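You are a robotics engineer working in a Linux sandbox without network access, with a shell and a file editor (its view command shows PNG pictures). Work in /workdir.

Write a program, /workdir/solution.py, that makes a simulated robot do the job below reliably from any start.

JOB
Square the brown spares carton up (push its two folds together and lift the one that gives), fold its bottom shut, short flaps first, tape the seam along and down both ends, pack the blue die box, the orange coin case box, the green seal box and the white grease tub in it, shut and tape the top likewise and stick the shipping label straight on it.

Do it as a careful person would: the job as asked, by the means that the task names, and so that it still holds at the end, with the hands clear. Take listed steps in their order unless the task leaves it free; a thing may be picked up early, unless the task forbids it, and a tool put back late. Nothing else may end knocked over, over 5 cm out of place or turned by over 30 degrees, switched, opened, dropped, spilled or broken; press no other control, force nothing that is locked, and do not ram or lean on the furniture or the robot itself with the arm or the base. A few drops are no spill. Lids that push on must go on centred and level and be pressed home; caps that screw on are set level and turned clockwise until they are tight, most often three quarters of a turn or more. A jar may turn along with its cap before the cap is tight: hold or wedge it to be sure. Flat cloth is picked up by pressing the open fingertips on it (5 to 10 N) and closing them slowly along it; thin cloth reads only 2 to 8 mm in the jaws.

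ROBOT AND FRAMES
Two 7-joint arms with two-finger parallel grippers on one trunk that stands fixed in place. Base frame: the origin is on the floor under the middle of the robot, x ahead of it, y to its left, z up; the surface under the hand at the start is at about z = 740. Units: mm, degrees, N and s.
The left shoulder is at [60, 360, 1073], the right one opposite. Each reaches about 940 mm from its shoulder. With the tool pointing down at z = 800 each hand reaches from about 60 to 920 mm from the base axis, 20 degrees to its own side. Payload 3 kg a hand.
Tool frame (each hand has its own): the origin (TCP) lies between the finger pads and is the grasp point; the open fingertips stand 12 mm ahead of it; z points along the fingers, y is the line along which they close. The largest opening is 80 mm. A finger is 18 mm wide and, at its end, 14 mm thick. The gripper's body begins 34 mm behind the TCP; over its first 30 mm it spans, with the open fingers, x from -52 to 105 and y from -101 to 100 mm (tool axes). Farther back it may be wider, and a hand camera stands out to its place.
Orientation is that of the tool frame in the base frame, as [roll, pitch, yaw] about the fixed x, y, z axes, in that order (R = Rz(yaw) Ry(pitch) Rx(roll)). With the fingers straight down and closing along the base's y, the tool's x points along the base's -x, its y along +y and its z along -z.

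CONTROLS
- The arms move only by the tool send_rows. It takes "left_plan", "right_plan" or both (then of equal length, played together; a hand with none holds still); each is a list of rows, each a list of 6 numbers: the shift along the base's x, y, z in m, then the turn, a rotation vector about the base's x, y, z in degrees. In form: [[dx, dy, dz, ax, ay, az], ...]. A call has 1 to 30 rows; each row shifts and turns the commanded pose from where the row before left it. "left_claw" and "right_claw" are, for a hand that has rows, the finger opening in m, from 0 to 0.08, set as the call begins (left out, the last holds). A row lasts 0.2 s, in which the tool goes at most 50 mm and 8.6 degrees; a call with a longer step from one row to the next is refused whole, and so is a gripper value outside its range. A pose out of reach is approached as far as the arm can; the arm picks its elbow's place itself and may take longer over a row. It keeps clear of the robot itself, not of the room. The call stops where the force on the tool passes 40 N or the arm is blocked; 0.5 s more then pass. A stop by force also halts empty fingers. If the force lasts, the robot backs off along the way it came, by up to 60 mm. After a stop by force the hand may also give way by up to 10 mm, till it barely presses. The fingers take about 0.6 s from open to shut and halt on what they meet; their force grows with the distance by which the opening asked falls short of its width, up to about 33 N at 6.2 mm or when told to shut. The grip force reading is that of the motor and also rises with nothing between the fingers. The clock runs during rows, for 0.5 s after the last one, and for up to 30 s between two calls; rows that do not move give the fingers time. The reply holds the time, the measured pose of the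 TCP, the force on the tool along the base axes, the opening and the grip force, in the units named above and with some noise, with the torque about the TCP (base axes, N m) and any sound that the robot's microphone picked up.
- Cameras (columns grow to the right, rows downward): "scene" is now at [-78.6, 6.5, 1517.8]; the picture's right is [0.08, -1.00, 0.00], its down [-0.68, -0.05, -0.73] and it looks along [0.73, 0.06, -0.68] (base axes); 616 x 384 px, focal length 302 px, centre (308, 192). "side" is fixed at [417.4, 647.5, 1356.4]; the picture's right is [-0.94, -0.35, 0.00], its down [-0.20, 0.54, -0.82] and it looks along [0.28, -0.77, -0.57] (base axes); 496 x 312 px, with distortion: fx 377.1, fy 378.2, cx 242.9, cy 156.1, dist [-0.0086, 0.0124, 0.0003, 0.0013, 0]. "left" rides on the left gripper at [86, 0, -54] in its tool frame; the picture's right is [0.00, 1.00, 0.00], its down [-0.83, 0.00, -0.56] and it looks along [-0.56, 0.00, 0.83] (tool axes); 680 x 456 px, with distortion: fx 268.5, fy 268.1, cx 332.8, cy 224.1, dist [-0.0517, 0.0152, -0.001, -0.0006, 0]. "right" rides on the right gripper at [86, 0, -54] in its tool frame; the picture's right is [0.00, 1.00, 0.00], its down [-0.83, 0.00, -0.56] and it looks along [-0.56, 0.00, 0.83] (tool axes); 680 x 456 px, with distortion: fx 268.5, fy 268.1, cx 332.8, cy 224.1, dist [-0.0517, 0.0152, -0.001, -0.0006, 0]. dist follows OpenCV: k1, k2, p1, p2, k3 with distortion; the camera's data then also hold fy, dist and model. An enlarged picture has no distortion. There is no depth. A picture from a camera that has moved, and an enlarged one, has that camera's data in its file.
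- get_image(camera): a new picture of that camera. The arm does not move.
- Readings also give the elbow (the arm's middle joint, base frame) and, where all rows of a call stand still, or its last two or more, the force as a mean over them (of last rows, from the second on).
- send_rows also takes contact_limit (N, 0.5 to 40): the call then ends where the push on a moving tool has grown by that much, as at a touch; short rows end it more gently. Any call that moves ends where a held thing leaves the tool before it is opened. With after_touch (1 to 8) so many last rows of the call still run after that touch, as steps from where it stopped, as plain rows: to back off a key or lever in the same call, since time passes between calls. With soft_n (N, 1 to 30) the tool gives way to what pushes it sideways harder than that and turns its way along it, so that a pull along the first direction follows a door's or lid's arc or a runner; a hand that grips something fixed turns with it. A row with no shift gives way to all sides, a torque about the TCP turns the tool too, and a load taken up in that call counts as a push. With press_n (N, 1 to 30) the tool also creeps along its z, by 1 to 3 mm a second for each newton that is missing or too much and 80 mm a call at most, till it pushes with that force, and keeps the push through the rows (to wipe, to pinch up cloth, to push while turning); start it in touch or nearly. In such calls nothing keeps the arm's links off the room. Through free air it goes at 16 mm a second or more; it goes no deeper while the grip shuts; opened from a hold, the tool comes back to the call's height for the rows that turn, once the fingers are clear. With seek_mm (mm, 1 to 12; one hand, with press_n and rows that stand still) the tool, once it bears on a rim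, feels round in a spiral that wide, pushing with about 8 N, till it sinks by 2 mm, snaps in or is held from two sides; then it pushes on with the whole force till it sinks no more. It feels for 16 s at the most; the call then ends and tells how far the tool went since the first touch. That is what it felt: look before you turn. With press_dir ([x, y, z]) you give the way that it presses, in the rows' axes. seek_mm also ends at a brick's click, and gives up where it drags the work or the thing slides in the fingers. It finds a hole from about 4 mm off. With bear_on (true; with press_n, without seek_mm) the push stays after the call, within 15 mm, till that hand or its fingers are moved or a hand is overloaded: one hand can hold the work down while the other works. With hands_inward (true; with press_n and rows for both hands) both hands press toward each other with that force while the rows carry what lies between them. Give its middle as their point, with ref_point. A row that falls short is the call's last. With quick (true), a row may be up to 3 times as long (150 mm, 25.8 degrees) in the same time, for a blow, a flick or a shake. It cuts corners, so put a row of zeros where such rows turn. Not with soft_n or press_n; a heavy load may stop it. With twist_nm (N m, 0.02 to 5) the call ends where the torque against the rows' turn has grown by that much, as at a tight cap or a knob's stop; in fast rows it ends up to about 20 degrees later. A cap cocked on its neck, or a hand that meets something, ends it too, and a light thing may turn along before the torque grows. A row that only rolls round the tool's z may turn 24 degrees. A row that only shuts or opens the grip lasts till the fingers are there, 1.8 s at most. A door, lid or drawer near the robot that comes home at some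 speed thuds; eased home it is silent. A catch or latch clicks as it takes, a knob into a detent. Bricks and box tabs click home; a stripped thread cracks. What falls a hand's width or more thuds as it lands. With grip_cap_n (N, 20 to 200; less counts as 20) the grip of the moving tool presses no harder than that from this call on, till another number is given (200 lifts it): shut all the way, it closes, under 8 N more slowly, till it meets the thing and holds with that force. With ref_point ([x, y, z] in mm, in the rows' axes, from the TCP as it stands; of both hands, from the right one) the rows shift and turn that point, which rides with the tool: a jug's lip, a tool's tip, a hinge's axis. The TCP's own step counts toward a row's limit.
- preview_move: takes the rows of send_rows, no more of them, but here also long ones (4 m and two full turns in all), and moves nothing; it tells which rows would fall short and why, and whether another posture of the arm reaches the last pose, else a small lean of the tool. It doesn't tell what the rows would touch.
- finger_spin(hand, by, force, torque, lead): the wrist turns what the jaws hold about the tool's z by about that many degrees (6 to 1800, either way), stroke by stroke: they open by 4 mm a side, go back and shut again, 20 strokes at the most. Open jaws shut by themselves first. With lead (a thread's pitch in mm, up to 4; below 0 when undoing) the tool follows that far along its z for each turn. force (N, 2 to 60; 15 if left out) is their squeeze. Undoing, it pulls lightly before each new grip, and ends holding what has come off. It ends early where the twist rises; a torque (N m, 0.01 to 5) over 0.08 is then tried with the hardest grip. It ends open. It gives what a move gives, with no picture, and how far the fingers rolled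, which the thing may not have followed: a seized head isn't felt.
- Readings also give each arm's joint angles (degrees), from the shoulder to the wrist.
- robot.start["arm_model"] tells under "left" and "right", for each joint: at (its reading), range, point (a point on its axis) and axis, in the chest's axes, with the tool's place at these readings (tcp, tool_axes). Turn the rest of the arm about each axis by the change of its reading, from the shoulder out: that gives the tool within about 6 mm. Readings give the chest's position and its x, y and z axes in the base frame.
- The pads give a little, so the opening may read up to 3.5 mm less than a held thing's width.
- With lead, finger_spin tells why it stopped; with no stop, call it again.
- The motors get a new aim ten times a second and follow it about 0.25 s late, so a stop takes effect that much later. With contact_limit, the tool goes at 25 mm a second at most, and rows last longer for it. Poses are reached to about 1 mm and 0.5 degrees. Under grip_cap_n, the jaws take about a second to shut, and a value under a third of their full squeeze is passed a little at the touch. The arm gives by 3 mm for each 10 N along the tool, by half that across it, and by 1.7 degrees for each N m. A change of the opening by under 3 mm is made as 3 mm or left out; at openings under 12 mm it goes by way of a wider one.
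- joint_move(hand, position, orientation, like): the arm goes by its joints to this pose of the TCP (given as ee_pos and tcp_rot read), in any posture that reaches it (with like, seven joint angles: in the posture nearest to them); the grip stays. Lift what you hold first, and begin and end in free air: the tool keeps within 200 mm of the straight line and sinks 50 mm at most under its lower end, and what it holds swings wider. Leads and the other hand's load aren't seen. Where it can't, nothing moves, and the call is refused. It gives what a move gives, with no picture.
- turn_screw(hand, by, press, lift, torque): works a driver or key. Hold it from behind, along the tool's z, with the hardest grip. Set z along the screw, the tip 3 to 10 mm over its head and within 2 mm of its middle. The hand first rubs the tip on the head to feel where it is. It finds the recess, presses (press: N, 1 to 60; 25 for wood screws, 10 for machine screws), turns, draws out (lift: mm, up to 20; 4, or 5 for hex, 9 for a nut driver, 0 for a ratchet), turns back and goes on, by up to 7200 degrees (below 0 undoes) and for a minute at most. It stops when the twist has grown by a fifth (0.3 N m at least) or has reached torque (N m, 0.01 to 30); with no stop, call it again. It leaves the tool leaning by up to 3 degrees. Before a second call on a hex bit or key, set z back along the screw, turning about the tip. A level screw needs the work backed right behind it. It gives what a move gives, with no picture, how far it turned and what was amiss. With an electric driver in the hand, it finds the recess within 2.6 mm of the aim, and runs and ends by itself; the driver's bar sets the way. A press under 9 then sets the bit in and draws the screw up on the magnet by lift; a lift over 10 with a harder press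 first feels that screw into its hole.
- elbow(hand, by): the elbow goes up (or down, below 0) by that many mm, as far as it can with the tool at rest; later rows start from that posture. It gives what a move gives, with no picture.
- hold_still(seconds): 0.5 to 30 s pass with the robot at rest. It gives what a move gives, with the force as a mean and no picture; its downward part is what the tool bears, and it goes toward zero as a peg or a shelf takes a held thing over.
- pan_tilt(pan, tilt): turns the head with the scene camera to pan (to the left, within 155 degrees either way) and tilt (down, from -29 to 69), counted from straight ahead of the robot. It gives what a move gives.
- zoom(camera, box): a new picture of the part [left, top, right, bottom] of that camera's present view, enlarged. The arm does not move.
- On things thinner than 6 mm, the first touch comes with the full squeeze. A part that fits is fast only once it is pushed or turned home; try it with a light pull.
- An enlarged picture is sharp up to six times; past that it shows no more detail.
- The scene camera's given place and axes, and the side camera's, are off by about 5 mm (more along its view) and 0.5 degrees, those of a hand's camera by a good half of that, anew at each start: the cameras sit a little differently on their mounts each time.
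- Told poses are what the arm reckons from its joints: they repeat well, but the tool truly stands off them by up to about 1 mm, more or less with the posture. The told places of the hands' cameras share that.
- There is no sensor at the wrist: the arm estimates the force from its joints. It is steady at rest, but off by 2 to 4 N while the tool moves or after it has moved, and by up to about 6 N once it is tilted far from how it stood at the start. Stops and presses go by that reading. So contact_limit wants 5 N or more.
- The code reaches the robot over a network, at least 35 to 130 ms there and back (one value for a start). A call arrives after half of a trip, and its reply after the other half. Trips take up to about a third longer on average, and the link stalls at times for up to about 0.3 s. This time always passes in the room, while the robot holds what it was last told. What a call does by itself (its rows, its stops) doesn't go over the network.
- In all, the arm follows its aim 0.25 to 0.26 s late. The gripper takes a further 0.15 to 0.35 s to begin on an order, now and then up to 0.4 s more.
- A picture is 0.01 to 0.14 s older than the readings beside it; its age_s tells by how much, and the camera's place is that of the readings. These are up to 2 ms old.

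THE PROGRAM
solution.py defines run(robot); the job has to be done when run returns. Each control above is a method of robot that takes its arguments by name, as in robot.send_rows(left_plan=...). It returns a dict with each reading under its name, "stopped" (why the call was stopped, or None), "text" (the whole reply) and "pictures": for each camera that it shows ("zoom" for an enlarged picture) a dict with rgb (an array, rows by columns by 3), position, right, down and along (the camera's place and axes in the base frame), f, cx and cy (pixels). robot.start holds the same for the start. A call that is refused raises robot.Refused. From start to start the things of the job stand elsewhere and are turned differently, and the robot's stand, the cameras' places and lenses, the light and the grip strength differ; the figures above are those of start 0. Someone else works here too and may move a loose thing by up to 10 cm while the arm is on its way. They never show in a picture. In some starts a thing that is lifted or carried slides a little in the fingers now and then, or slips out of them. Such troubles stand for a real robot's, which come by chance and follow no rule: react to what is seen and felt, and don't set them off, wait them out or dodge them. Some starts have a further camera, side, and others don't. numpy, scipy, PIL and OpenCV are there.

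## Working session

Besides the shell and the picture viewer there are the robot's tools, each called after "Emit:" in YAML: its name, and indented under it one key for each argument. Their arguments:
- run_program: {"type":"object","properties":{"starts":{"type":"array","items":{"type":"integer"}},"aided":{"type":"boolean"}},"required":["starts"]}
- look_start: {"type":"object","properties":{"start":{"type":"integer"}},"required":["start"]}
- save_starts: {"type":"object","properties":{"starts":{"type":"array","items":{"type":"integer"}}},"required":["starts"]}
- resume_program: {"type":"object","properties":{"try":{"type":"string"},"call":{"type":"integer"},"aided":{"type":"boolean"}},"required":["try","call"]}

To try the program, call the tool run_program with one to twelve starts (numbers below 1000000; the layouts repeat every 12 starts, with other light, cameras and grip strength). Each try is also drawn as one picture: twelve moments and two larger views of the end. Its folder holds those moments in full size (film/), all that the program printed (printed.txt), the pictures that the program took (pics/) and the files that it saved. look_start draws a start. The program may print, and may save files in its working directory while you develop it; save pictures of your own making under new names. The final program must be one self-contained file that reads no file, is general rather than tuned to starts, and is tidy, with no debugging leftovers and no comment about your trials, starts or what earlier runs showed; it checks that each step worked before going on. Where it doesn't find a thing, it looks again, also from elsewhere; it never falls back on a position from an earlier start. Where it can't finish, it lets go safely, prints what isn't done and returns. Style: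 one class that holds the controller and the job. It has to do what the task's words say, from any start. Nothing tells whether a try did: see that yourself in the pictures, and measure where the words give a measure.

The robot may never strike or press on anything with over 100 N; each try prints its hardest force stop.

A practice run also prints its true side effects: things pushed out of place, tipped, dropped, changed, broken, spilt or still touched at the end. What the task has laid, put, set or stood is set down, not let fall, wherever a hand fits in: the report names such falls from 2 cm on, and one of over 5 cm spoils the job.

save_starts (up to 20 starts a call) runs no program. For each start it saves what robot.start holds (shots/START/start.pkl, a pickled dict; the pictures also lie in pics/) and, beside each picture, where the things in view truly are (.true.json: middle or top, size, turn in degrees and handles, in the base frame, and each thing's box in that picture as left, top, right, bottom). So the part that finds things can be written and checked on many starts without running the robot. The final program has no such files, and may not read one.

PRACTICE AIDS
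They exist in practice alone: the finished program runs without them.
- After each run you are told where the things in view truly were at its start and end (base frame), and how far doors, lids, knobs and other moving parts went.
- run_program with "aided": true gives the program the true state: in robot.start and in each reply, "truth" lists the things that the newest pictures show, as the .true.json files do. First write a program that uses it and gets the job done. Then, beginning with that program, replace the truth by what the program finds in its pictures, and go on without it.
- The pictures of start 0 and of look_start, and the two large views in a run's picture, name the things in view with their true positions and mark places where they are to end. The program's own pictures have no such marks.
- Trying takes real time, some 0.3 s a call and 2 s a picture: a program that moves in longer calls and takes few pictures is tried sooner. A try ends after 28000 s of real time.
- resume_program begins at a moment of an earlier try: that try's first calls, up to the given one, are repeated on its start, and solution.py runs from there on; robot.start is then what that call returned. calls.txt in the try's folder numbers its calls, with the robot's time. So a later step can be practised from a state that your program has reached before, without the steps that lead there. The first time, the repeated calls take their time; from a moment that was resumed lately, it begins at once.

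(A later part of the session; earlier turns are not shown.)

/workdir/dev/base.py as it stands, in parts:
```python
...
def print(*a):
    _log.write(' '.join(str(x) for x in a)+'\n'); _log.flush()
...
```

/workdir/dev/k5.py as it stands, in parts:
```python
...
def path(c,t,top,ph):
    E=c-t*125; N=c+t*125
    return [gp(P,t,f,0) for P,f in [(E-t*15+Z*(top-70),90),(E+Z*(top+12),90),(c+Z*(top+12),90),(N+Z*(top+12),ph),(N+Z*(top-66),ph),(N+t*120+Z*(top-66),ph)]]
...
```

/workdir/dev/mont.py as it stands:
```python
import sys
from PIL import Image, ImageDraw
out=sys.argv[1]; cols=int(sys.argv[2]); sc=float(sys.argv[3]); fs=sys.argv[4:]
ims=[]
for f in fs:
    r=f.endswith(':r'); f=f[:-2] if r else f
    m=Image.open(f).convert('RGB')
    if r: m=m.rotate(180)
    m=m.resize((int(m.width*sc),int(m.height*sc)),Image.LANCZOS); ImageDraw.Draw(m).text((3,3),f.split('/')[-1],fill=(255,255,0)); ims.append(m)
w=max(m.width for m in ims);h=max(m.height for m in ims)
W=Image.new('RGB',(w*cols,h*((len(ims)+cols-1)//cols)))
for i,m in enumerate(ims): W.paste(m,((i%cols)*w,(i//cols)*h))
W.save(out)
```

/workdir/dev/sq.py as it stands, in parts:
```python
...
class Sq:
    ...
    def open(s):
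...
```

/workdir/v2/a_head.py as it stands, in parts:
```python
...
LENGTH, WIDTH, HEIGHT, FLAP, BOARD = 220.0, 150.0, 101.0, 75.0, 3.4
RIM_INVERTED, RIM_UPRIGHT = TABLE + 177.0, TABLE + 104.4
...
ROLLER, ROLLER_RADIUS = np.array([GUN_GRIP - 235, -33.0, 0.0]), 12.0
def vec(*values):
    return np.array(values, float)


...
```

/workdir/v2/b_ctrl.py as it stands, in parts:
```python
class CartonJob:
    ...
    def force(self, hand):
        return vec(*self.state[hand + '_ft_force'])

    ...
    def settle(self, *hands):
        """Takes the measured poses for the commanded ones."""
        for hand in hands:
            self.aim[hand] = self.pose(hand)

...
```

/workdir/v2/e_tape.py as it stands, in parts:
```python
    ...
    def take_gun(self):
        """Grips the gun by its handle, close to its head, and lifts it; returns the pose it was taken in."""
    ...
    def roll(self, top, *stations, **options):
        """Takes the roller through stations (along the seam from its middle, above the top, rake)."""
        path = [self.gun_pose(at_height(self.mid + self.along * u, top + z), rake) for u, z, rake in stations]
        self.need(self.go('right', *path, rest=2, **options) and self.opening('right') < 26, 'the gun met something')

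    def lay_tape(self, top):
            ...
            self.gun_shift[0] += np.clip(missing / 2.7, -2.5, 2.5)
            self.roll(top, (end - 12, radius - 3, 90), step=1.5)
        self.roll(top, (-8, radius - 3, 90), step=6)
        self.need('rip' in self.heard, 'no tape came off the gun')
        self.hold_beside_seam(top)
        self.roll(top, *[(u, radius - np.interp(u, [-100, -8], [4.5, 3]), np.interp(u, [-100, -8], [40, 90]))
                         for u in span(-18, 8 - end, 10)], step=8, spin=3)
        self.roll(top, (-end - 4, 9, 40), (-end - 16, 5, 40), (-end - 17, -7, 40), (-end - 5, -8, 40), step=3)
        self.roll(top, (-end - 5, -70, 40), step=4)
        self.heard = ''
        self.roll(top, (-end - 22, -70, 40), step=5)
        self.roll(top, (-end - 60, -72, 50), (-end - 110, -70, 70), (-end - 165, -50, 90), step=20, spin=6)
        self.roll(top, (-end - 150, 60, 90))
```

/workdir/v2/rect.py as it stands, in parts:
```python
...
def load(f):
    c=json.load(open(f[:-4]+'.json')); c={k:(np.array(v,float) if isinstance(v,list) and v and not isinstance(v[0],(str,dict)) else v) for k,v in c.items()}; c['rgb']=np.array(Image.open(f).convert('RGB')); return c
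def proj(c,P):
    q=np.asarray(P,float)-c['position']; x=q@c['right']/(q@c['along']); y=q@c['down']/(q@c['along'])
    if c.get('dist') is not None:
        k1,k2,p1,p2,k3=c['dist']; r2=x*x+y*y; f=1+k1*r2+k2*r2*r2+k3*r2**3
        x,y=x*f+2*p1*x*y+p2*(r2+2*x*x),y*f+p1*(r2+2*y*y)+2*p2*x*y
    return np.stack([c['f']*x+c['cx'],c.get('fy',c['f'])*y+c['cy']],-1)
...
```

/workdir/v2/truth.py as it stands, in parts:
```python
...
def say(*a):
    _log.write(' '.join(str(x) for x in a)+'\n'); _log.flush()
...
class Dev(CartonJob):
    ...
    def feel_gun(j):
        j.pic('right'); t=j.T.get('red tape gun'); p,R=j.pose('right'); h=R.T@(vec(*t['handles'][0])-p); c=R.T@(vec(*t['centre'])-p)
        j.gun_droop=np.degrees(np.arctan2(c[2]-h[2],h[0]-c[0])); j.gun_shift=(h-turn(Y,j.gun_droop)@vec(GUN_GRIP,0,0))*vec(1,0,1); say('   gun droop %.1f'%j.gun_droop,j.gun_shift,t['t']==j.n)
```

View /tmp/m.png

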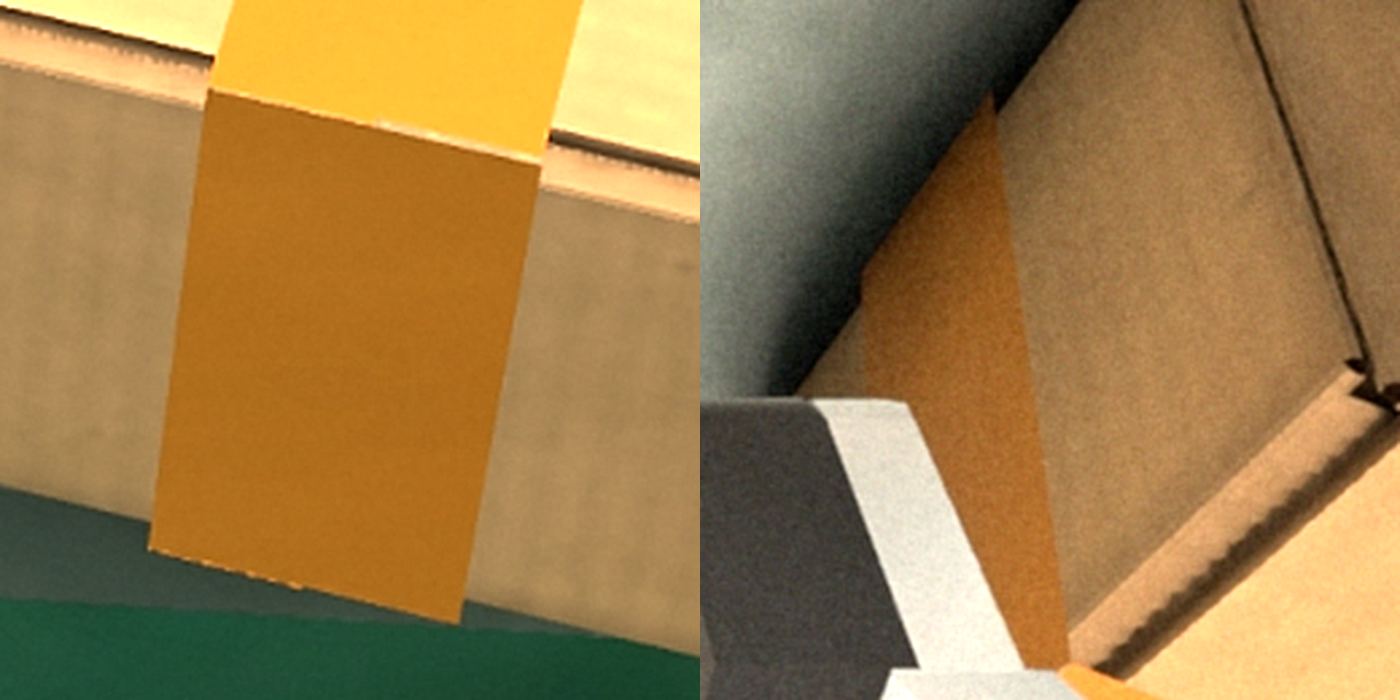

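```bash
cd /workdir/runs; rm -f /tmp/m.png; python3 /workdir/dev/mont.py /tmp/m.png 2 1.1 002_start0/pics/003_zoom.png 003_start0/pics/003_zoom.png 003_start0/pics/002_zoom.png 003_start0/pics/004_zoom.png
```

```text
(no output)
```

View /tmp/m.png

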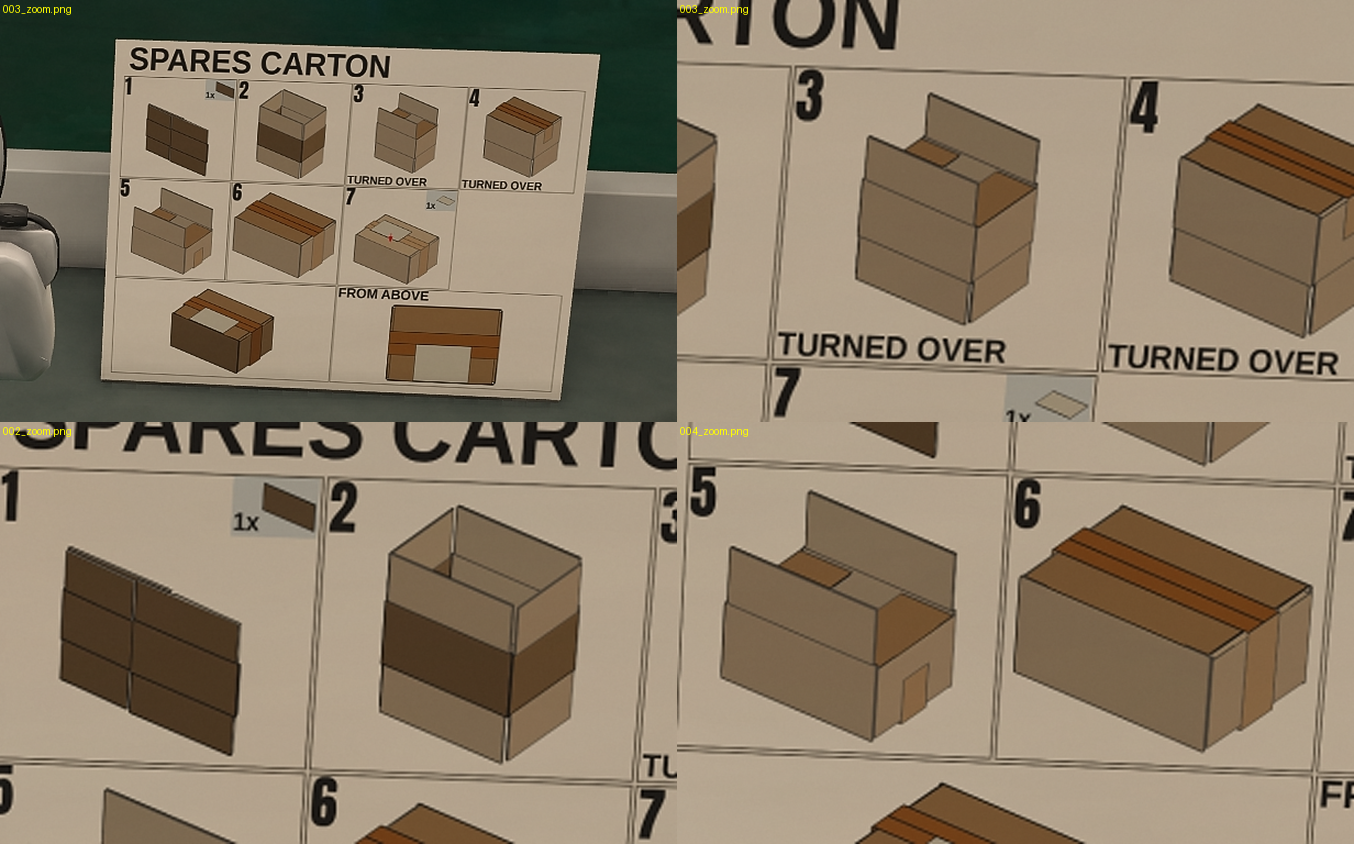

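```bash
cd /workdir/v2; cat > x10.py <<'E'
def run(robot):
    j=Dev(robot); j.edge=535; j.mid=vec(644.1,-112.2,740); j.yaw=-14; top=RIM_UPRIGHT+BOARD
    g=j.take_gun(); end, radius = LENGTH / 2 + BOARD, ROLLER_RADIUS
    j.roll(top, (end + 35, 70, 90)); j.settle('right'); j.feel_gun(); j.loud=False
    def R(*st,**k):
        j.heard=''; j.roll(top,*st,**k); say(st[-1],j.force('right'),j.heard.replace('heard: ',''))
    R((end + 26, 20, 90), (end + 24, -76, 90), step=20)
    R((end + radius - 8, -76, 90), step=2.5)
    for z in range(-70,-20,6): R((end + radius - 8, z, 90), step=3)
    R((end+24,-22,90),step=3); R((end+60,0,90),step=6); R((end+60,100,90),step=20); R((end+60,200,90),step=20)
    R((end + 26, 20, 90), (end + 24, -40, 90), step=20)
    R((end + radius - 8, -40, 90), step=2.5)
    for z in list(range(-46,-72,-6))+list(range(-64,-20,6)): R((end + radius - 8, z, 90), step=3)
E
./mk x10.py
```

```text
(no output)
```

Emit:
resume_program:
  try: "048_start0"
  call: 203
  aided: true

```text
start 0: the program ran to its end; ended at 568 s after 37 calls; force stops 0; side effects: sp carton back top is still touched; sp carton front top is still touched; sp gun is still touched; picture: runs/051_start0/film.png
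truly, at the start (base frame, mm): brown spares carton middle [731.0, -161.0, 742.0], turned -105.0 degrees; blue die box middle [618.0, 131.0, 760.0], turned -73.0 degrees; brown spares carton inside top [688.0, -149.0, 818.0], turned -105.0 degrees; orange coin case box middle [624.0, 32.0, 757.0], turned -41.0 degrees; green seal box middle [724.0, 100.0, 752.0], turned -23.0 degrees; white grease tub middle [645.0, 223.0, 759.0], turned 169.0 degrees; shipping label middle [839.0, 260.0, 815.0], turned -95.0 degrees; brown spares carton back bottom flap middle [607.0, -283.0, 751.0], turned to 0.0 degrees (shut 90.0, open 0.0); brown spares carton back wall middle [693.0, -306.0, 751.0], turned to 178.0 degrees (shut 90.0, open 0.0); brown spares carton right bottom flap middle [602.0, -318.0, 744.0], turned to -0.0 degrees (shut 90.0, open 0.0); brown spares carton front bottom flap middle [645.0, -138.0, 742.0], turned to 0.0 degrees (shut 90.0, open 0.0); brown spares carton left bottom flap middle [658.0, -105.0, 748.0], turned to 0.0 degrees (shut 90.0, open 0.0); brown spares carton left wall middle [740.0, -127.0, 748.0], turned to 2.0 degrees (shut 90.0, open 0.0); brown spares carton back top flap middle [779.0, -328.0, 751.0], turned to 0.0 degrees (shut 90.0, open 0.0); brown spares carton front top flap middle [817.0, -183.0, 742.0], turned to 0.0 degrees (shut 90.0, open 0.0); brown spares carton left top flap middle [822.0, -148.0, 748.0], turned to 0.0 degrees (shut 90.0, open 0.0)
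truly, at the end (base frame, mm): brown spares carton middle [626.0, -187.0, 792.0], turned 166.0 degrees; green seal box middle [649.0, -88.0, 791.0], turned 76.0 degrees; shipping label middle [839.0, 260.0, 815.0], turned -95.0 degrees; brown spares carton right top flap middle [572.0, -95.0, 839.0], turned to 89.6 degrees (shut 90.0, open 0.0); red tape gun middle [810.0, -155.0, 969.0], turned -30.0 degrees; brown spares carton right wall middle [535.0, -86.0, 792.0], turned to 89.4 degrees (shut 90.0, open 0.0); brown spares carton back top flap middle [652.0, -75.0, 845.0], turned to 87.4 degrees (shut 90.0, open 0.0); brown spares carton front top flap middle [635.0, -150.0, 845.0], turned to 87.8 degrees (shut 90.0, open 0.0); brown spares carton right bottom flap middle [572.0, -95.0, 745.0], turned to 89.7 degrees (shut 90.0, open 0.0); brown spares carton back wall middle [661.0, -38.0, 792.0], turned to 90.6 degrees (shut 90.0, open 0.0); brown spares carton back bottom flap middle [652.0, -75.0, 742.0], turned to 90.0 degrees (shut 90.0, open 0.0); brown spares carton left top flap middle [715.0, -130.0, 838.0], turned to 91.2 degrees (shut 90.0, open 0.0); brown spares carton left wall middle [752.0, -139.0, 792.0], turned to 89.4 degrees (shut 90.0, open 0.0); carton leaflet middle [1098.0, -158.0, 873.0], turned -90.0 degrees
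truly, parts that move: brown spares carton back bottom flap turns from 90 (shut) to 0 (open) degrees: 0 at the start, 0 to 90 on the way, 90 at the end; brown spares carton back wall turns from 90 (shut) to 0 (open) degrees: 178 at the start, 90.6 to 178 on the way, 90.6 at the end; brown spares carton right bottom flap turns from 90 (shut) to 0 (open) degrees: -0 at the start, -0 to 89.7 on the way, 89.7 at the end; brown spares carton front bottom flap turns from 90 (shut) to 0 (open) degrees: 0 at the start, 0 to 90 on the way, 90 at the end; brown spares carton left bottom flap turns from 90 (shut) to 0 (open) degrees: 0 at the start, 0 to 0 on the way, 0 at the end; brown spares carton left wall turns from 90 (shut) to 0 (open) degrees: 2 at the start, 2 to 89.4 on the way, 89.4 at the end; brown spares carton back top flap turns from 90 (shut) to 0 (open) degrees: 0 at the start, 0 to 87.4 on the way, 87.4 at the end; brown spares carton front top flap turns from 90 (shut) to 0 (open) degrees: 0 at the start, 0 to 87.8 on the way, 87.8 at the end
```

```bash
cd /workdir; ./dev/pr 90 | tail -n +6
```

```text
   gun droop 4.7 [-1.  -0.   0.9] True
(137.4, -76, 90) [ 0.4  2.2 -1.2] 
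(117.4, -76, 90) [6.  2.1 0.1] rip
(117.4, -70, 90) [ 5.   2.  -2.3] 
(117.4, -64, 90) [ 3.9  1.2 -2.1] rip
(117.4, -58, 90) [ 4.2  1.  -3.1] 
(117.4, -52, 90) [ 4.   0.9 -2.9] snap, rip
(117.4, -46, 90) [ 4.6  0.5 -3.1] 
(117.4, -40, 90) [ 4.5  0.1 -2.6] rip
(117.4, -34, 90) [ 4.1 -0.1 -3.9] 
(117.4, -28, 90) [ 4.5  0.2 -3.7] 
(117.4, -22, 90) [ 6.1  0.2 -3.7] rip
(137.4, -22, 90) [-0.3  3.1 -2. ] 
(173.4, 0, 90) [ 0.3  2.4 -3.9] 
(173.4, 100, 90) [ 1.6  1.8 -0.6] snap
(173.4, 200, 90) [ 0.4  1.2 -2. ] 
(137.4, -40, 90) [ 1.   1.2 -1.1] 
(117.4, -40, 90) [ 7.1  0.3 -1.8] rip
(117.4, -46, 90) [ 5.7  0.  -1.5] rip
(117.4, -52, 90) [ 5.7 -0.7 -1. ] 
(117.4, -58, 90) [5.8 0.1 0.5] snap, rip
(117.4, -64, 90) [ 4.9 -0.6 -0.1] 
(117.4, -70, 90) [ 5.7 -0.6  0.6] rip
(117.4, -64, 90) [ 5.7 -0.6 -2.6] rip
(117.4, -58, 90) [ 4.7  0.2 -3. ] 
(117.4, -52, 90) [ 5.2  1.2 -3.5] snap, rip
(117.4, -46, 90) [ 4.3  0.9 -3.6] 
(117.4, -40, 90) [ 4.4  0.6 -4.1] rip
(117.4, -34, 90) [ 4.7  0.8 -4.8] 
(117.4, -28, 90) [ 4.9  0.3 -3.1] 
(117.4, -22, 90) [ 5.9  0.2 -3. ] rip
```

```bash
cd /workdir; sed -i 's/-76, 90/-50, 90/g; s/(-end - 5, -70, 40)/(-end - 5, -50, 40)/; s/(-end - 22, -70, 40)/(-end - 22, -50, 40)/; s/(-end - 60, -72, 50), (-end - 110, -70, 70), (-end - 165, -50, 90)/(-end - 60, -52, 50), (-end - 110, -50, 70), (-end - 165, -30, 90)/' v2/e_tape.py; ls shots/0 shots/0/pics; cat v2/rect.py; python3 - <<'E'
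import pickle,numpy as np,cv2
rows=[]
for k in range(12):
    s=pickle.load(open(f'/workdir/shots/{k}/start.pkl','rb'))
    p=s['pictures']
    if k==0: print({c:{a:(b if a!='rgb' else b.shape) for a,b in p[c].items()} for c in p}); print([ (j['at'],j['range']) for j in s['arm_model']['left']['joints']] if 'joints' in s['arm_model']['left'] else s['arm_model']['left'])
    print(k,[(c,p[c]['rgb'].shape[:2],round(p[c]['f'],1),round(p[c]['cx'],1),round(p[c]['cy'],1)) for c in('left','scene')],np.round(s['chest position']),np.round(p['scene']['position']))
E
```

```text
shots/0:
pics
start.pkl

shots/0/pics:
000_left.json
000_left.png
000_left.true.json
000_right.json
000_right.png
000_right.true.json
000_scene.json
000_scene.png
000_scene.true.json
000_side.json
000_side.png
000_side.true.json
import sys,json,numpy as np,cv2
from PIL import Image
def load(f):
    c=json.load(open(f[:-4]+'.json')); c={k:(np.array(v,float) if isinstance(v,list) and v and not isinstance(v[0],(str,dict)) else v) for k,v in c.items()}; c['rgb']=np.array(Image.open(f).convert('RGB')); return c
def proj(c,P):
    q=np.asarray(P,float)-c['position']; x=q@c['right']/(q@c['along']); y=q@c['down']/(q@c['along'])
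    if c.get('dist') is not None:
        k1,k2,p1,p2,k3=c['dist']; r2=x*x+y*y; f=1+k1*r2+k2*r2*r2+k3*r2**3
        x,y=x*f+2*p1*x*y+p2*(r2+2*x*x),y*f+p1*(r2+2*y*y)+2*p2*x*y
    return np.stack([c['f']*x+c['cx'],c.get('fy',c['f'])*y+c['cy']],-1)
def rect(c,o,a,b,ra,rb,s):
    A,B=np.meshgrid(np.arange(ra[0],ra[1],1/s),np.arange(rb[0],rb[1],1/s)); uv=proj(c,o+A[...,None]*a+B[...,None]*b).astype(np.float32)
    return cv2.remap(c['rgb'],uv[...,0],uv[...,1],cv2.INTER_CUBIC)
{'scene': {'position': array([ -78.6,    6.5, 1517.8]), 'right': array([ 0.0761, -0.9971,  0.    ]), 'down': array([-0.6773, -0.0517, -0.7339]), 'along': array([ 0.7318,  0.0559, -0.6792]), 'f': 302.4, 'cx': 308.0, 'cy': 192.0, 'age_s': 0.024, 'rgb': (384, 616, 3)}, 'right': {'position': array([ 544.6, -245.4, 1102. ]), 'right': array([-4.0e-04,  1.0e+00, -1.3e-03]), 'down': array([0.8275, 0.001 , 0.5614]), 'along': array([ 5.614e-01, -8.000e-04, -8.275e-01]), 'f': 268.5, 'cx': 332.8, 'cy': 224.1, 'fy': 268.1, 'dist': array([-0.0517,  0.0152, -0.001 , -0.0006,  0.    ]), 'model': 'radial', 'age_s': 0.048, 'rgb': (456, 680, 3)}, 'left': {'position': array([ 438.6,  156.2, 1113.8]), 'right': array([-6.e-04,  1.e+00,  0.e+00]), 'down': array([8.278e-01, 5.000e-04, 5.609e-01]), 'along': array([ 5.609e-01,  4.000e-04, -8.279e-01]), 'f': 268.5, 'cx': 332.8, 'cy': 224.1, 'fy': 268.1, 'dist': array([-0.0517,  0.0152, -0.001 , -0.0006,  0.    ]), 'model': 'radial', 'age_s': 0.026, 'rgb': (456, 680, 3)}, 'side': {'position': array([ 417.4,  647.5, 1356.4]), 'right': array([-0.9379, -0.3469,  0.    ]), 'down': array([-0.1981,  0.5356, -0.8209]), 'along': array([ 0.2848, -0.77  , -0.571 ]), 'f': 377.1, 'cx': 242.9, 'cy': 156.1, 'fy': 378.2, 'dist': array([-0.0086,  0.0124,  0.0003,  0.0013,  0.    ]), 'model': 'radial',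 'age_s': 0.026, 'rgb': (312, 496, 3)}}
{'at': [18.69, -5.98, 4.79, 127.21, 0.54, 58.8, 23.18], 'range': [[-164.0, 164.0], [-99.0, 99.0], [-164.0, 164.0], [6.0, 174.0], [-164.0, 164.0], [-33.0, 179.0], [-209.0, 119.0]], 'point': [[60.0, 360.0, 0.0], [60.0, 360.0, 0.0], [28.8, 370.6, 314.3], [104.0, 337.8, 322.8], [444.9, 191.2, 194.2], [444.9, 191.2, 194.2], [525.8, 156.6, 87.1]], 'axis': [[0.0, 0.0, -1.0], [0.3204, 0.9473, 0.0], [0.0987, -0.0334, -0.9946], [0.398, 0.9173, 0.0087], [-0.7861, 0.3361, 0.5188], [0.3935, 0.9193, 0.0007], [0.0006, -0.001, 1.0]], 'slides': [False, False, False, False, False, False, False], 'tcp': [525.7, 156.7, -12.9], 'tool_axes': [[-1.0, -0.0001, 0.0006], [-0.0001, 1.0, 0.001], [-0.0006, 0.001, -1.0]]}
0 [('left', (456, 680), 268.5, 332.8, 224.1), ('scene', (384, 616), 302.4, 308.0, 192.0)] [  -0.    0. 1073.] [ -79.    6. 1518.]
1 [('left', (456, 680), 268.5, 332.8, 224.1), ('scene', (384, 616), 264.9, 308.0, 192.0)] [  -0.    0. 1073.] [ -79.  -14. 1520.]
2 [('left', (456, 680), 268.5, 332.8, 224.1), ('scene', (384, 616), 256.1, 308.0, 192.0)] [   0.    0. 1073.] [ -79.   -6. 1518.]
3 [('left', (456, 680), 268.5, 332.8, 224.1), ('scene', (384, 616), 283.6, 308.0, 192.0)] [   0.    0. 1073.] [-7.800e+01  1.000e+00  1.519e+03]
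4 [('left', (456, 680), 268.5, 332.8, 224.1), ('scene', (384, 616), 229.3, 308.0, 192.0)] [  -0.   -0. 1073.] [ -79.    4. 1516.]
5 [('left', (456, 680), 268.5, 332.8, 224.1), ('scene', (384, 616), 235.9, 308.0, 192.0)] [   0.   -0. 1073.] [ -79.   -9. 1518.]
6 [('left', (456, 680), 268.5, 332.8, 224.1), ('scene', (384, 616), 253.6, 308.0, 192.0)] [  -0.    0. 1073.] [ -80.   -5. 1516.]
7 [('left', (456, 680), 268.5, 332.8, 224.1), ('scene', (384, 616), 277.0, 308.0, 192.0)] [   0.   -0. 1073.] [ -81.  -12. 1515.]
8 [('left', (456, 680), 268.5, 332.8, 224.1), ('scene', (384, 616), 285.5, 308.0, 192.0)] [   0.    0. 1073.] [ -79.   -8. 1518.]
9 [('left', (456, 680), 268.5, 332.8, 224.1), ('scene', (384, 616), 239.9, 308.0, 192.0)] [  -0.   -0. 1073.] [ -78.   -5. 1518.]
10 [('left', (456, 680), 268.5, 332.8, 224.1), ('scene', (384, 616), 292.6, 308.0, 192.0)] [   0.   -0. 1073.] [ -78.   -7. 1519.]
11 [('left', (456, 680), 268.5, 332.8, 224.1), ('scene', (384, 616), 308.9, 308.0, 192.0)] [  -0.   -0. 1073.] [ -79.    7. 1517.]
```

```bash
cd /workdir; python3 - <<'E'
from PIL import Image
m=Image.new('RGB',(4*400,6*170))
for k in range(12):
    for i,c in enumerate(('left','right')):
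        m.paste(Image.open(f'shots/{k}/pics/000_{c}.png').crop((133,286,533,456)),((k%2*2+i)*400,k//2*170))
m.save('/tmp/m.png')
E
```

```text
(no output)
```

View /tmp/m.png

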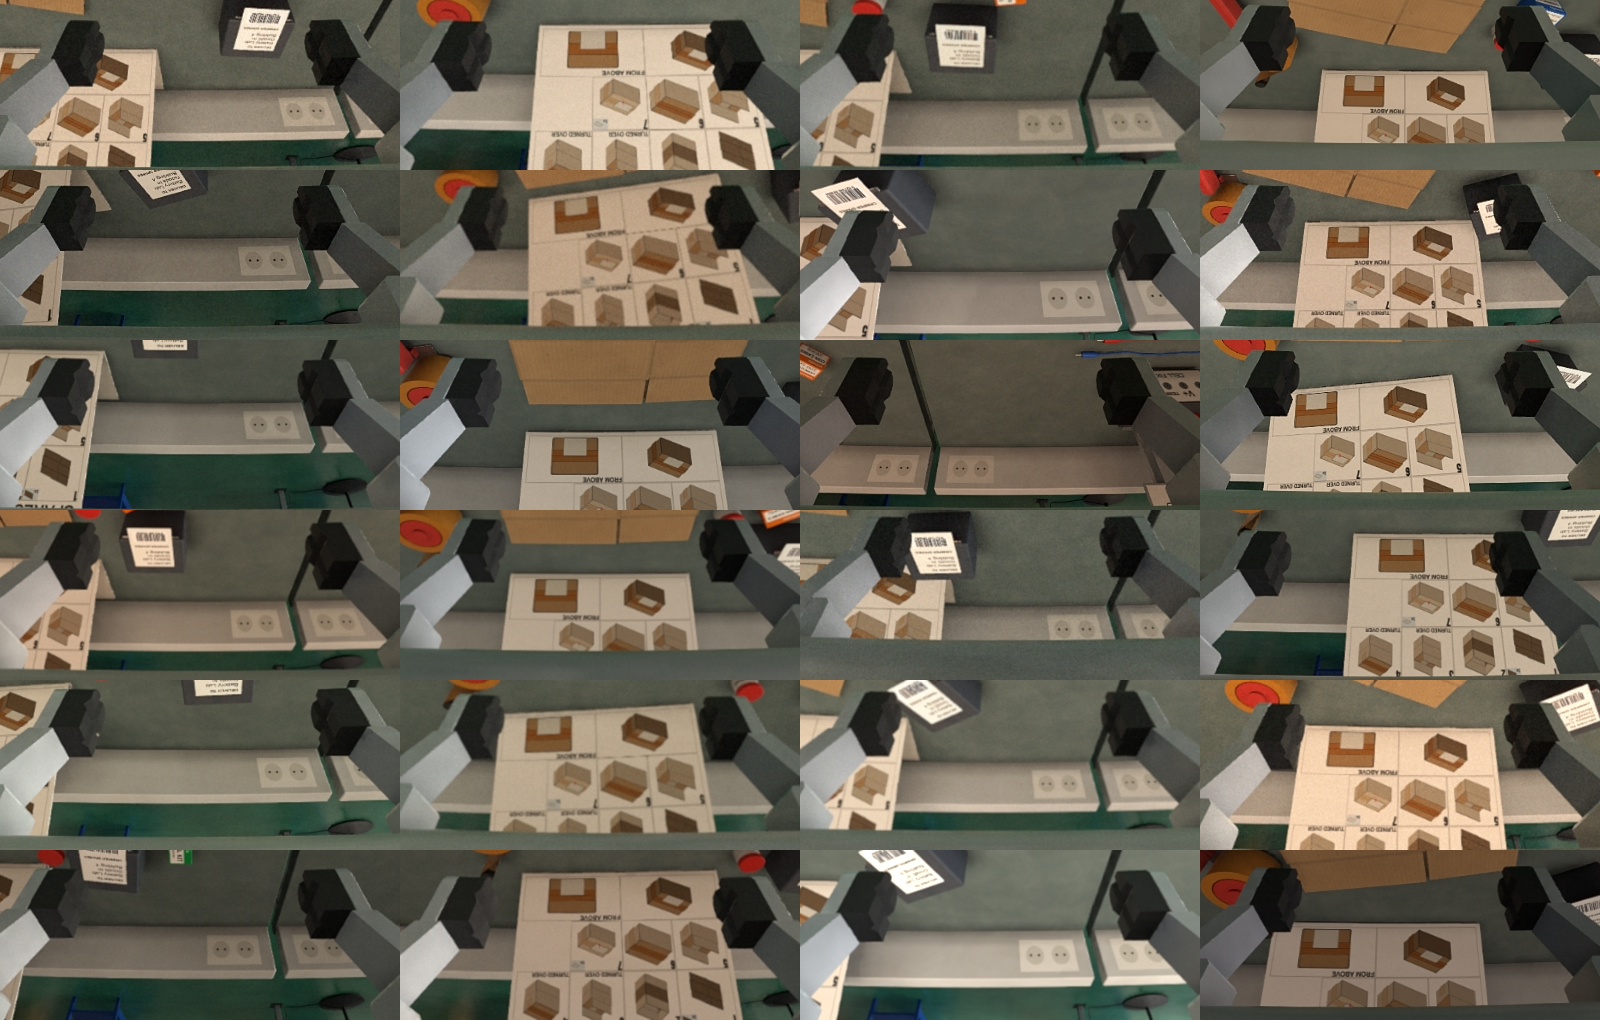

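```bash
cd /workdir; cat > dev/fing.py <<'E'
import numpy as np,cv2
from PIL import Image
ims=[np.array(Image.open(f'shots/{k}/pics/000_{c}.png').convert('RGB')).astype(np.float32) for k in range(12) for c in('left','right')]
L=[np.log(cv2.GaussianBlur(i.mean(2),(0,0),.8)+6) for i in ims]
out=[]
for box in ((170,292,250,385),(430,292,510,385)):
    x0,y0,x1,y1=box; T=L[0][y0:y1,x0:x1].copy()
    for it in range(4):
        sh=[];cs=[]
        for l in L:
            r=cv2.matchTemplate(l[y0-35:y1+35,x0-35:x1+35],T,cv2.TM_CCOEFF_NORMED); r=cv2.resize(r,None,fx=5,fy=5,interpolation=cv2.INTER_CUBIC); _,m,_,p=cv2.minMaxLoc(r); sh.append(((p[0]+.5)/5-.5-35,(p[1]+.5)/5-.5-35))
        sh=np.array(sh); sh-=sh.mean(0)
        W=[cv2.warpAffine(l,np.float32([[1,0,-s[0]],[0,1,-s[1]]]),(680,456)) for l,s in zip(L,sh)]
        M=np.median(W,0); T=M[y0:y1,x0:x1].astype(np.float32)
    print(sh.std(0),np.round(sh,1).tolist())
    im=cv2.resize(M[y0:y1,x0:x1],None,fx=8,fy=8,interpolation=cv2.INTER_CUBIC); im=np.clip((im-2.5)*100,0,255).astype(np.uint8); im=cv2.cvtColor(im,cv2.COLOR_GRAY2RGB)
    for x in range(x0,x1,10): cv2.line(im,((x-x0)*8+4,0),((x-x0)*8+4,2000),(255,255,0),1); cv2.putText(im,str(x),((x-x0)*8+6,12),0,.4,(255,0,0))
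    for y in range(300,y1,10): cv2.line(im,(0,(y-y0)*8+4),(2000,(y-y0)*8+4),(255,255,0),1); cv2.putText(im,str(y),(0,(y-y0)*8),0,.4,(255,0,0))
    out.append(im); np.save(f'/tmp/fing{x0}.npy',M); np.save(f'/tmp/sh{x0}.npy',sh)
Image.fromarray(np.hstack(out)).save('/tmp/m.png')
E
python3 dev/fing.py
```

```text
[7.89510661 8.68954912] [[6.5, 2.6], [-11.5, 6.4], [-7.3, -2.8], [-3.5, -11.6], [-2.7, -1.8], [12.3, -1.6], [-4.3, 28.4], [-3.7, -2.2], [-5.5, 1.6], [1.7, 2.4], [-7.9, 1.0], [0.7, -7.2], [0.3, -5.4], [10.5, -10.4], [17.7, -13.4], [-7.5, 3.2], [5.7, -7.8], [8.7, -3.4], [2.9, -7.2], [7.5, 6.4], [-15.3, 3.2], [-5.3, 13.6], [-5.5, 7.4], [4.9, -1.2]]
[8.0645314  8.44274426] [[2.8, 2.7], [6.4, 6.3], [1.4, -3.3], [-8.2, -11.7], [-10.8, -2.7], [2.6, -3.3], [15.4, 26.3], [-9.6, -3.7], [-4.6, 3.1], [9.6, 2.1], [-5.8, 1.5], [-3.4, -6.5], [4.4, -3.7], [-4.8, -10.5], [-4.6, -13.5], [-14.2, 3.5], [10.6, -7.7], [-4.8, -1.7], [-1.4, -6.5], [1.8, 6.1], [-3.4, 4.5], [15.6, 14.5], [11.4, 6.3], [-6.4, -1.9]]
```

View /tmp/m.png

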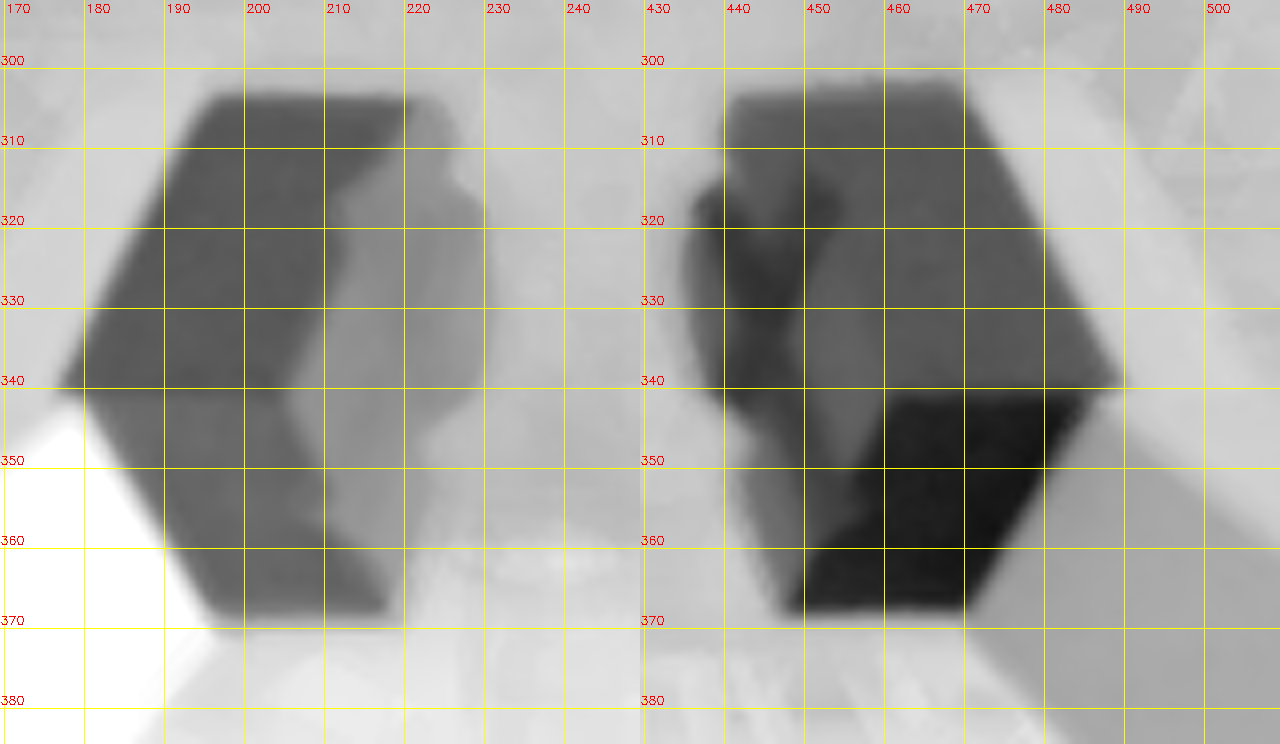

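```bash
cd /workdir; python3 - <<'E'
from PIL import Image
m=Image.new('RGB',(4*408,3*274))
for k in range(6):
    for i,c in enumerate(('right','left')):
        m.paste(Image.open(f'shots/{k+ (0 if k<6 else 0)}/pics/000_{c}.png').resize((408,274),Image.LANCZOS),((k%2*2+i)*408,k//2*274))
m.save('/tmp/m.png')
import json
print(json.load(open('shots/3/pics/000_right.true.json')))
E
```

```text
{'time_s': 0.0, 'things': [{'name': 'brown spares carton', 'centre': [774.0, -256.0, 742.0], 'size': [220.0, 101.0, 4.0], 'yaw': -112.0, 'tilt': 0, 'foot_top_z': [740.0, 743.0]}, {'name': 'blue die box', 'centre': [672.0, 71.0, 760.0], 'size': [70.0, 50.0, 40.0], 'yaw': 82.0, 'tilt': 0, 'foot_top_z': [740.0, 780.0], 'box': [468, 221, 529, 262]}, {'name': 'brown spares carton inside', 'top': [732.0, -240.0, 818.0], 'size': [208.0, 138.0], 'yaw': -112.0}, {'name': 'orange coin case box', 'centre': [763.0, 204.0, 757.0], 'size': [65.0, 50.0, 35.0], 'yaw': -12.0, 'tilt': 0, 'foot_top_z': [740.0, 775.0], 'box': [520, 257, 572, 295]}, {'name': 'green seal box', 'centre': [591.0, 237.0, 752.0], 'size': [75.0, 45.0, 25.0], 'yaw': 98.0, 'tilt': 0, 'foot_top_z': [740.0, 765.0], 'box': [575, 181, 645, 217]}, {'name': 'white grease tub', 'centre': [649.0, -78.0, 759.0], 'size': [48.0, 48.0, 38.0], 'yaw': 80.0, 'tilt': 0, 'foot_top_z': [740.0, 778.0], 'box': [400, 214, 435, 248]}, {'name': 'shipping label', 'centre': [856.0, -19.0, 815.0], 'size': [76.0, 114.0, 0.0], 'yaw': -70.0, 'tilt': 0, 'foot_top_z': [814.0, 816.0], 'box': [410, 316, 435, 350]}, {'name': 'brown spares carton back bottom flap', 'centre': [636.0, -363.0, 751.0], 'handles': [[595.0, -385.0, 751.0]], 'moves': 'turns', 'axis': [-0.37, -0.93, 0.0], 'pivot': [671.0, -377.0, 751.0], 'now': 0.0, 'shut_open': [90.0, 0.0], 'box': [181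, 181, 315, 255]}, {'name': 'label feeder', 'centre': [880.0, -10.0, 777.0], 'size': [120.0, 118.0, 75.0], 'yaw': -70.0, 'tilt': 0, 'foot_top_z': [740.0, 815.0], 'box': [395, 289, 455, 358]}, {'name': 'brown spares carton front bottom flap', 'centre': [691.0, -223.0, 742.0], 'handles': [[677.0, -179.0, 742.0]], 'moves': 'turns', 'axis': [0.37, 0.93, 0.0], 'pivot': [727.0, -237.0, 742.0], 'now': 0.0, 'shut_open': [90.0, 0.0], 'box': [279, 208, 393, 254]}, {'name': 'brown spares carton right bottom flap', 'centre': [627.0, -397.0, 744.0], 'handles': [[608.0, -363.0, 744.0]], 'moves': 'turns', 'axis': [0.37, 0.93, -0.03], 'pivot': [662.0, -411.0, 744.0], 'now': -0.0, 'shut_open': [90.0, 0.0], 'box': [231, 195, 276, 210]}, {'name': 'brown spares carton left bottom flap', 'centre': [708.0, -192.0, 748.0], 'handles': [[671.0, -203.0, 749.0]], 'moves': 'turns', 'axis': [-0.37, -0.93, 0.03], 'pivot': [743.0, -206.0, 748.0], 'now': 0.0, 'shut_open': [90.0, 0.0], 'box': [304, 226, 392, 277]}, {'name': 'brown spares carton back wall', 'centre': [719.0, -395.0, 751.0], 'moves': 'turns', 'axis': [-0.93, 0.37, 0.0], 'pivot': [678.0, -498.0, 749.0], 'now': 178.0, 'shut_open': [90.0, 0.0], 'box': [175, 219, 304, 292]}]}
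```

View /tmp/m.png

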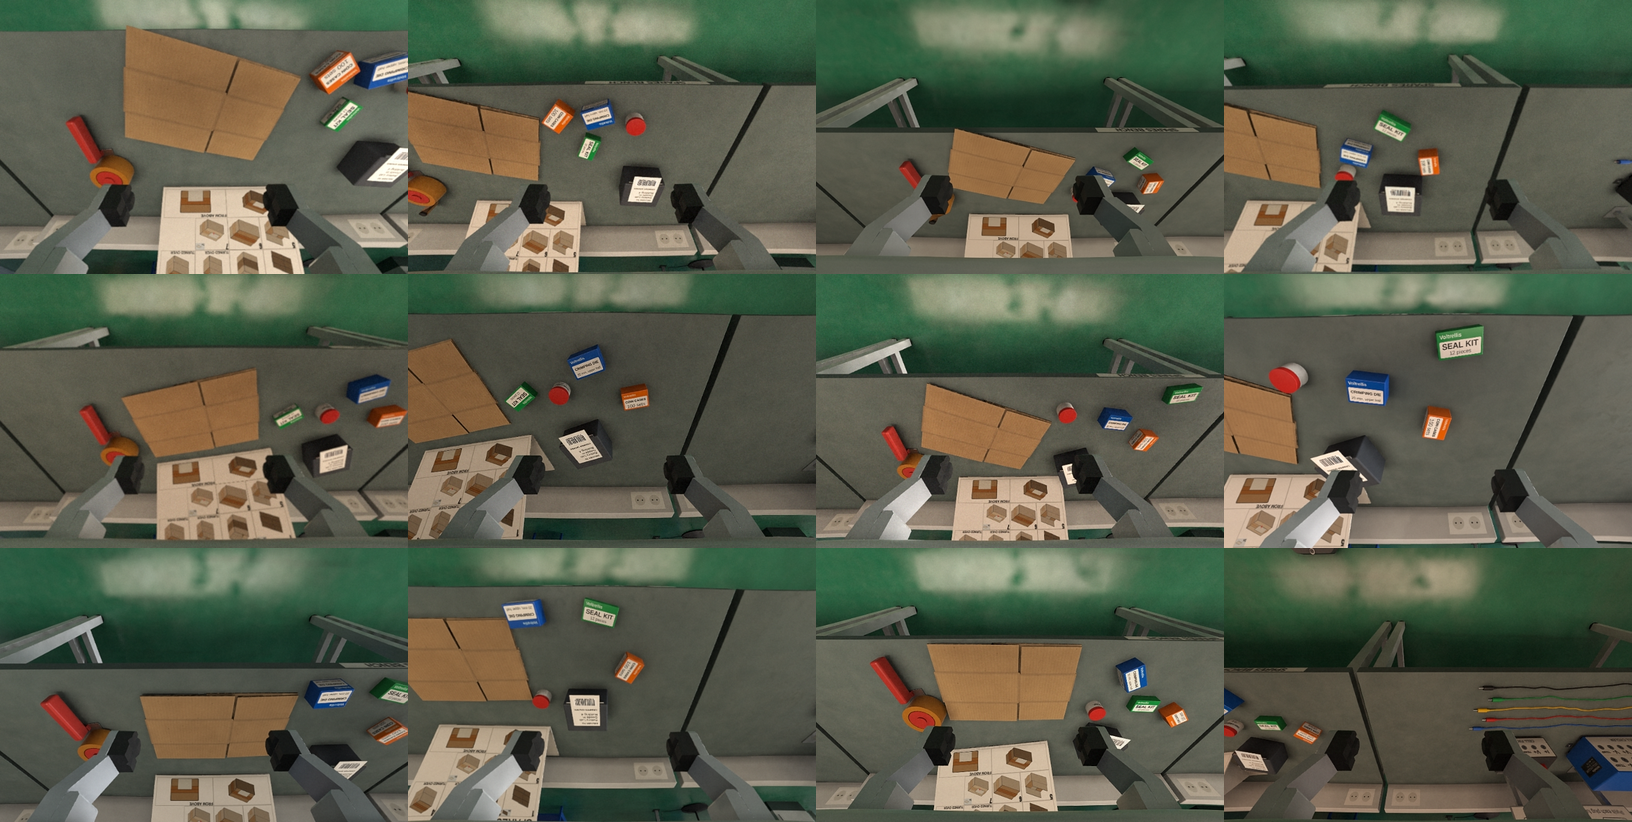

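```bash
cd /workdir; cat > dev/col.py <<'E'
import sys,glob,json,numpy as np,cv2
sys.path.insert(0,'/workdir/v2'); from rect import *
np.set_printoptions(precision=2,suppress=True,linewidth=200)
def table(c):
    g=np.stack(np.meshgrid(np.arange(600,950,6.),np.arange(-650,450,6.),[740.]),-1).reshape(-1,3); uv=proj(c,g); H,W=c['rgb'].shape[:2]
    ok=((g-c['position'])@c['along']>50)&(uv[:,0]>0)&(uv[:,0]<W-1)&(uv[:,1]>0)&(uv[:,1]<H-1); uv=uv[ok].astype(int)
    L=np.log(cv2.GaussianBlur(c['rgb'].astype(np.float32),(0,0),1)+3)[uv[:,1],uv[:,0]]
    f=np.c_[L.mean(1),L[:,0]-L[:,1],L[:,2]-L[:,1]]; k=(np.abs(f[:,1:])<.25).all(1)
    return np.median(f[k],0) if k.sum()>20 else None,k.sum()
for k in range(12):
    print(k,*[table(load(f'shots/{k}/pics/000_{c}.png')) for c in('left','right')])
for f in sorted(glob.glob('runs/041*/pics/*_left.png'))[:14]+sorted(glob.glob('runs/04[0-9]*/pics/*_right.png'))[:10]: print(f[-22:],table(load(f)))
E
python3 dev/col.py 2>&1 | sed 's/array//g; s/np.int64//g; s/, dtype=float32//g'
```

```text
0 (([ 4.53,  0.01, -0.15]), (5872)) (([ 4.57, -0.02, -0.13]), (6190))
1 (([ 4.47, -0.  , -0.16]), (6590)) (([ 4.44,  0.  , -0.16]), (6962))
2 (([ 4.26, -0.  , -0.15]), (6173)) (([ 4.37,  0.02, -0.17]), (5965))
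3 (([ 4.49,  0.01, -0.12]), (5965)) (([ 4.48,  0.02, -0.14]), (7182))
4 (([ 4.35, -0.03, -0.15]), (6181)) (([ 4.31, -0.05, -0.1 ]), (6129))
5 (([ 4.32,  0.07, -0.2 ]), (4981)) (([ 4.55, -0.02, -0.14]), (6409))
6 (([ 4.42,  0.04, -0.18]), (5970)) (([ 4.39, -0.03, -0.12]), (6563))
7 (([ 4.51, -0.02, -0.14]), (6622)) (([ 4.42, -0.02, -0.14]), (6619))
8 (([ 4.45, -0.02, -0.17]), (6595)) (([ 4.37, -0.02, -0.16]), (5573))
9 (([ 4.61, -0.  , -0.14]), (6015)) (([ 4.64,  0.04, -0.17]), (6097))
10 (([ 4.15,  0.  , -0.15]), (6460)) (([ 4.25,  0.02, -0.14]), (5635))
11 (([ 4.7 , -0.03, -0.11]), (5524)) (([ 4.09, -0.  , -0.11]), (5828))
art0/pics/173_left.png (([ 4.64,  0.02, -0.15]), (2175))
art0/pics/180_left.png (([ 4.58,  0.01, -0.16]), (3254))
art0/pics/187_left.png (([ 4.62,  0.09, -0.13]), (1441))
art0/pics/194_left.png (([ 4.6 ,  0.01, -0.15]), (3815))
art0/pics/201_left.png (([ 4.45,  0.07, -0.13]), (1600))
art0/pics/208_left.png (([ 4.43,  0.02, -0.15]), (4205))
art0/pics/215_left.png (([ 4.58,  0.05, -0.15]), (1571))
art0/pics/222_left.png (([ 4.57,  0.01, -0.15]), (4125))
rt0/pics/091_right.png (([ 4.45, -0.02, -0.13]), (3307))
rt0/pics/094_right.png (([ 4.31, -0.02, -0.13]), (1247))
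rt0/pics/097_right.png (([ 4.5 , -0.02, -0.13]), (3751))
rt0/pics/103_right.png (([ 4.66, -0.01, -0.12]), (2250))
rt0/pics/111_right.png (([ 4.87,  0.06, -0.09]), (1125))
rt0/pics/138_right.png (([ 4.48, -0.03, -0.13]), (2900))
rt0/pics/148_right.png (([ 4.57, -0.01, -0.13]), (6510))
rt0/pics/243_right.png (([ 4.52, -0.02, -0.13]), (3600))
rt0/pics/246_right.png (([ 4.43, -0.02, -0.13]), (1256))
rt0/pics/248_right.png (([ 4.43, -0.02, -0.13]), (3615))
```

```bash
cd /workdir; cat > dev/col2.py <<'E'
import sys,glob,json,numpy as np,cv2
sys.path.insert(0,'/workdir/v2'); from rect import *
import matplotlib; matplotlib.use('Agg'); import matplotlib.pyplot as plt
fig,ax=plt.subplots(1,2,figsize=(15,7.5),dpi=90)
fs=[f'shots/{k}/pics/000_{c}.png' for k in (0,1,3,5,7,9,10,11) for c in('left','right')]+['runs/050_start0/pics/286_zoom.png','runs/048_start0/pics/248_right.png','runs/041_start0/pics/180_left.png','runs/041_start0/pics/208_left.png','runs/049_start0/pics/257_right.png']
rng=np.random.default_rng(0)
for f in fs:
    im=cv2.GaussianBlur(load(f)['rgb'].astype(np.float32),(0,0),1); L=np.log(im+6)
    g=np.abs(cv2.Laplacian(L,-1,ksize=5)).max(2); ok=g<1.0
    if 'shots' in f: ok[310:]=False
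    F=np.dstack([L[...,0]-L[...,1],L[...,2]-L[...,1],L.mean(2)])[ok]; C=im[ok]/255
    key=np.round(F*[40,40,10]).astype(int); _,i,n=np.unique(key,axis=0,return_index=True,return_counts=True); i=i[n>=4]
    ax[0].scatter(F[i,0],F[i,1],c=np.clip(C[i]*1.2,0,1),s=6); ax[1].scatter(F[i,0]-F[i,1],F[i,2],c=np.clip(C[i]*1.2,0,1),s=6)
for a in ax: a.grid(); a.set_facecolor('#ccddff')
plt.tight_layout(); plt.savefig('/tmp/m.png')
E
python3 dev/col2.py
```

```text
Traceback (most recent call last):
  File "/workdir/dev/col2.py", line 3, in <module>
    import matplotlib; matplotlib.use('Agg'); import matplotlib.pyplot as plt
    ^^^^^^^^^^^^^^^^^
ModuleNotFoundError: No module named 'matplotlib'
```

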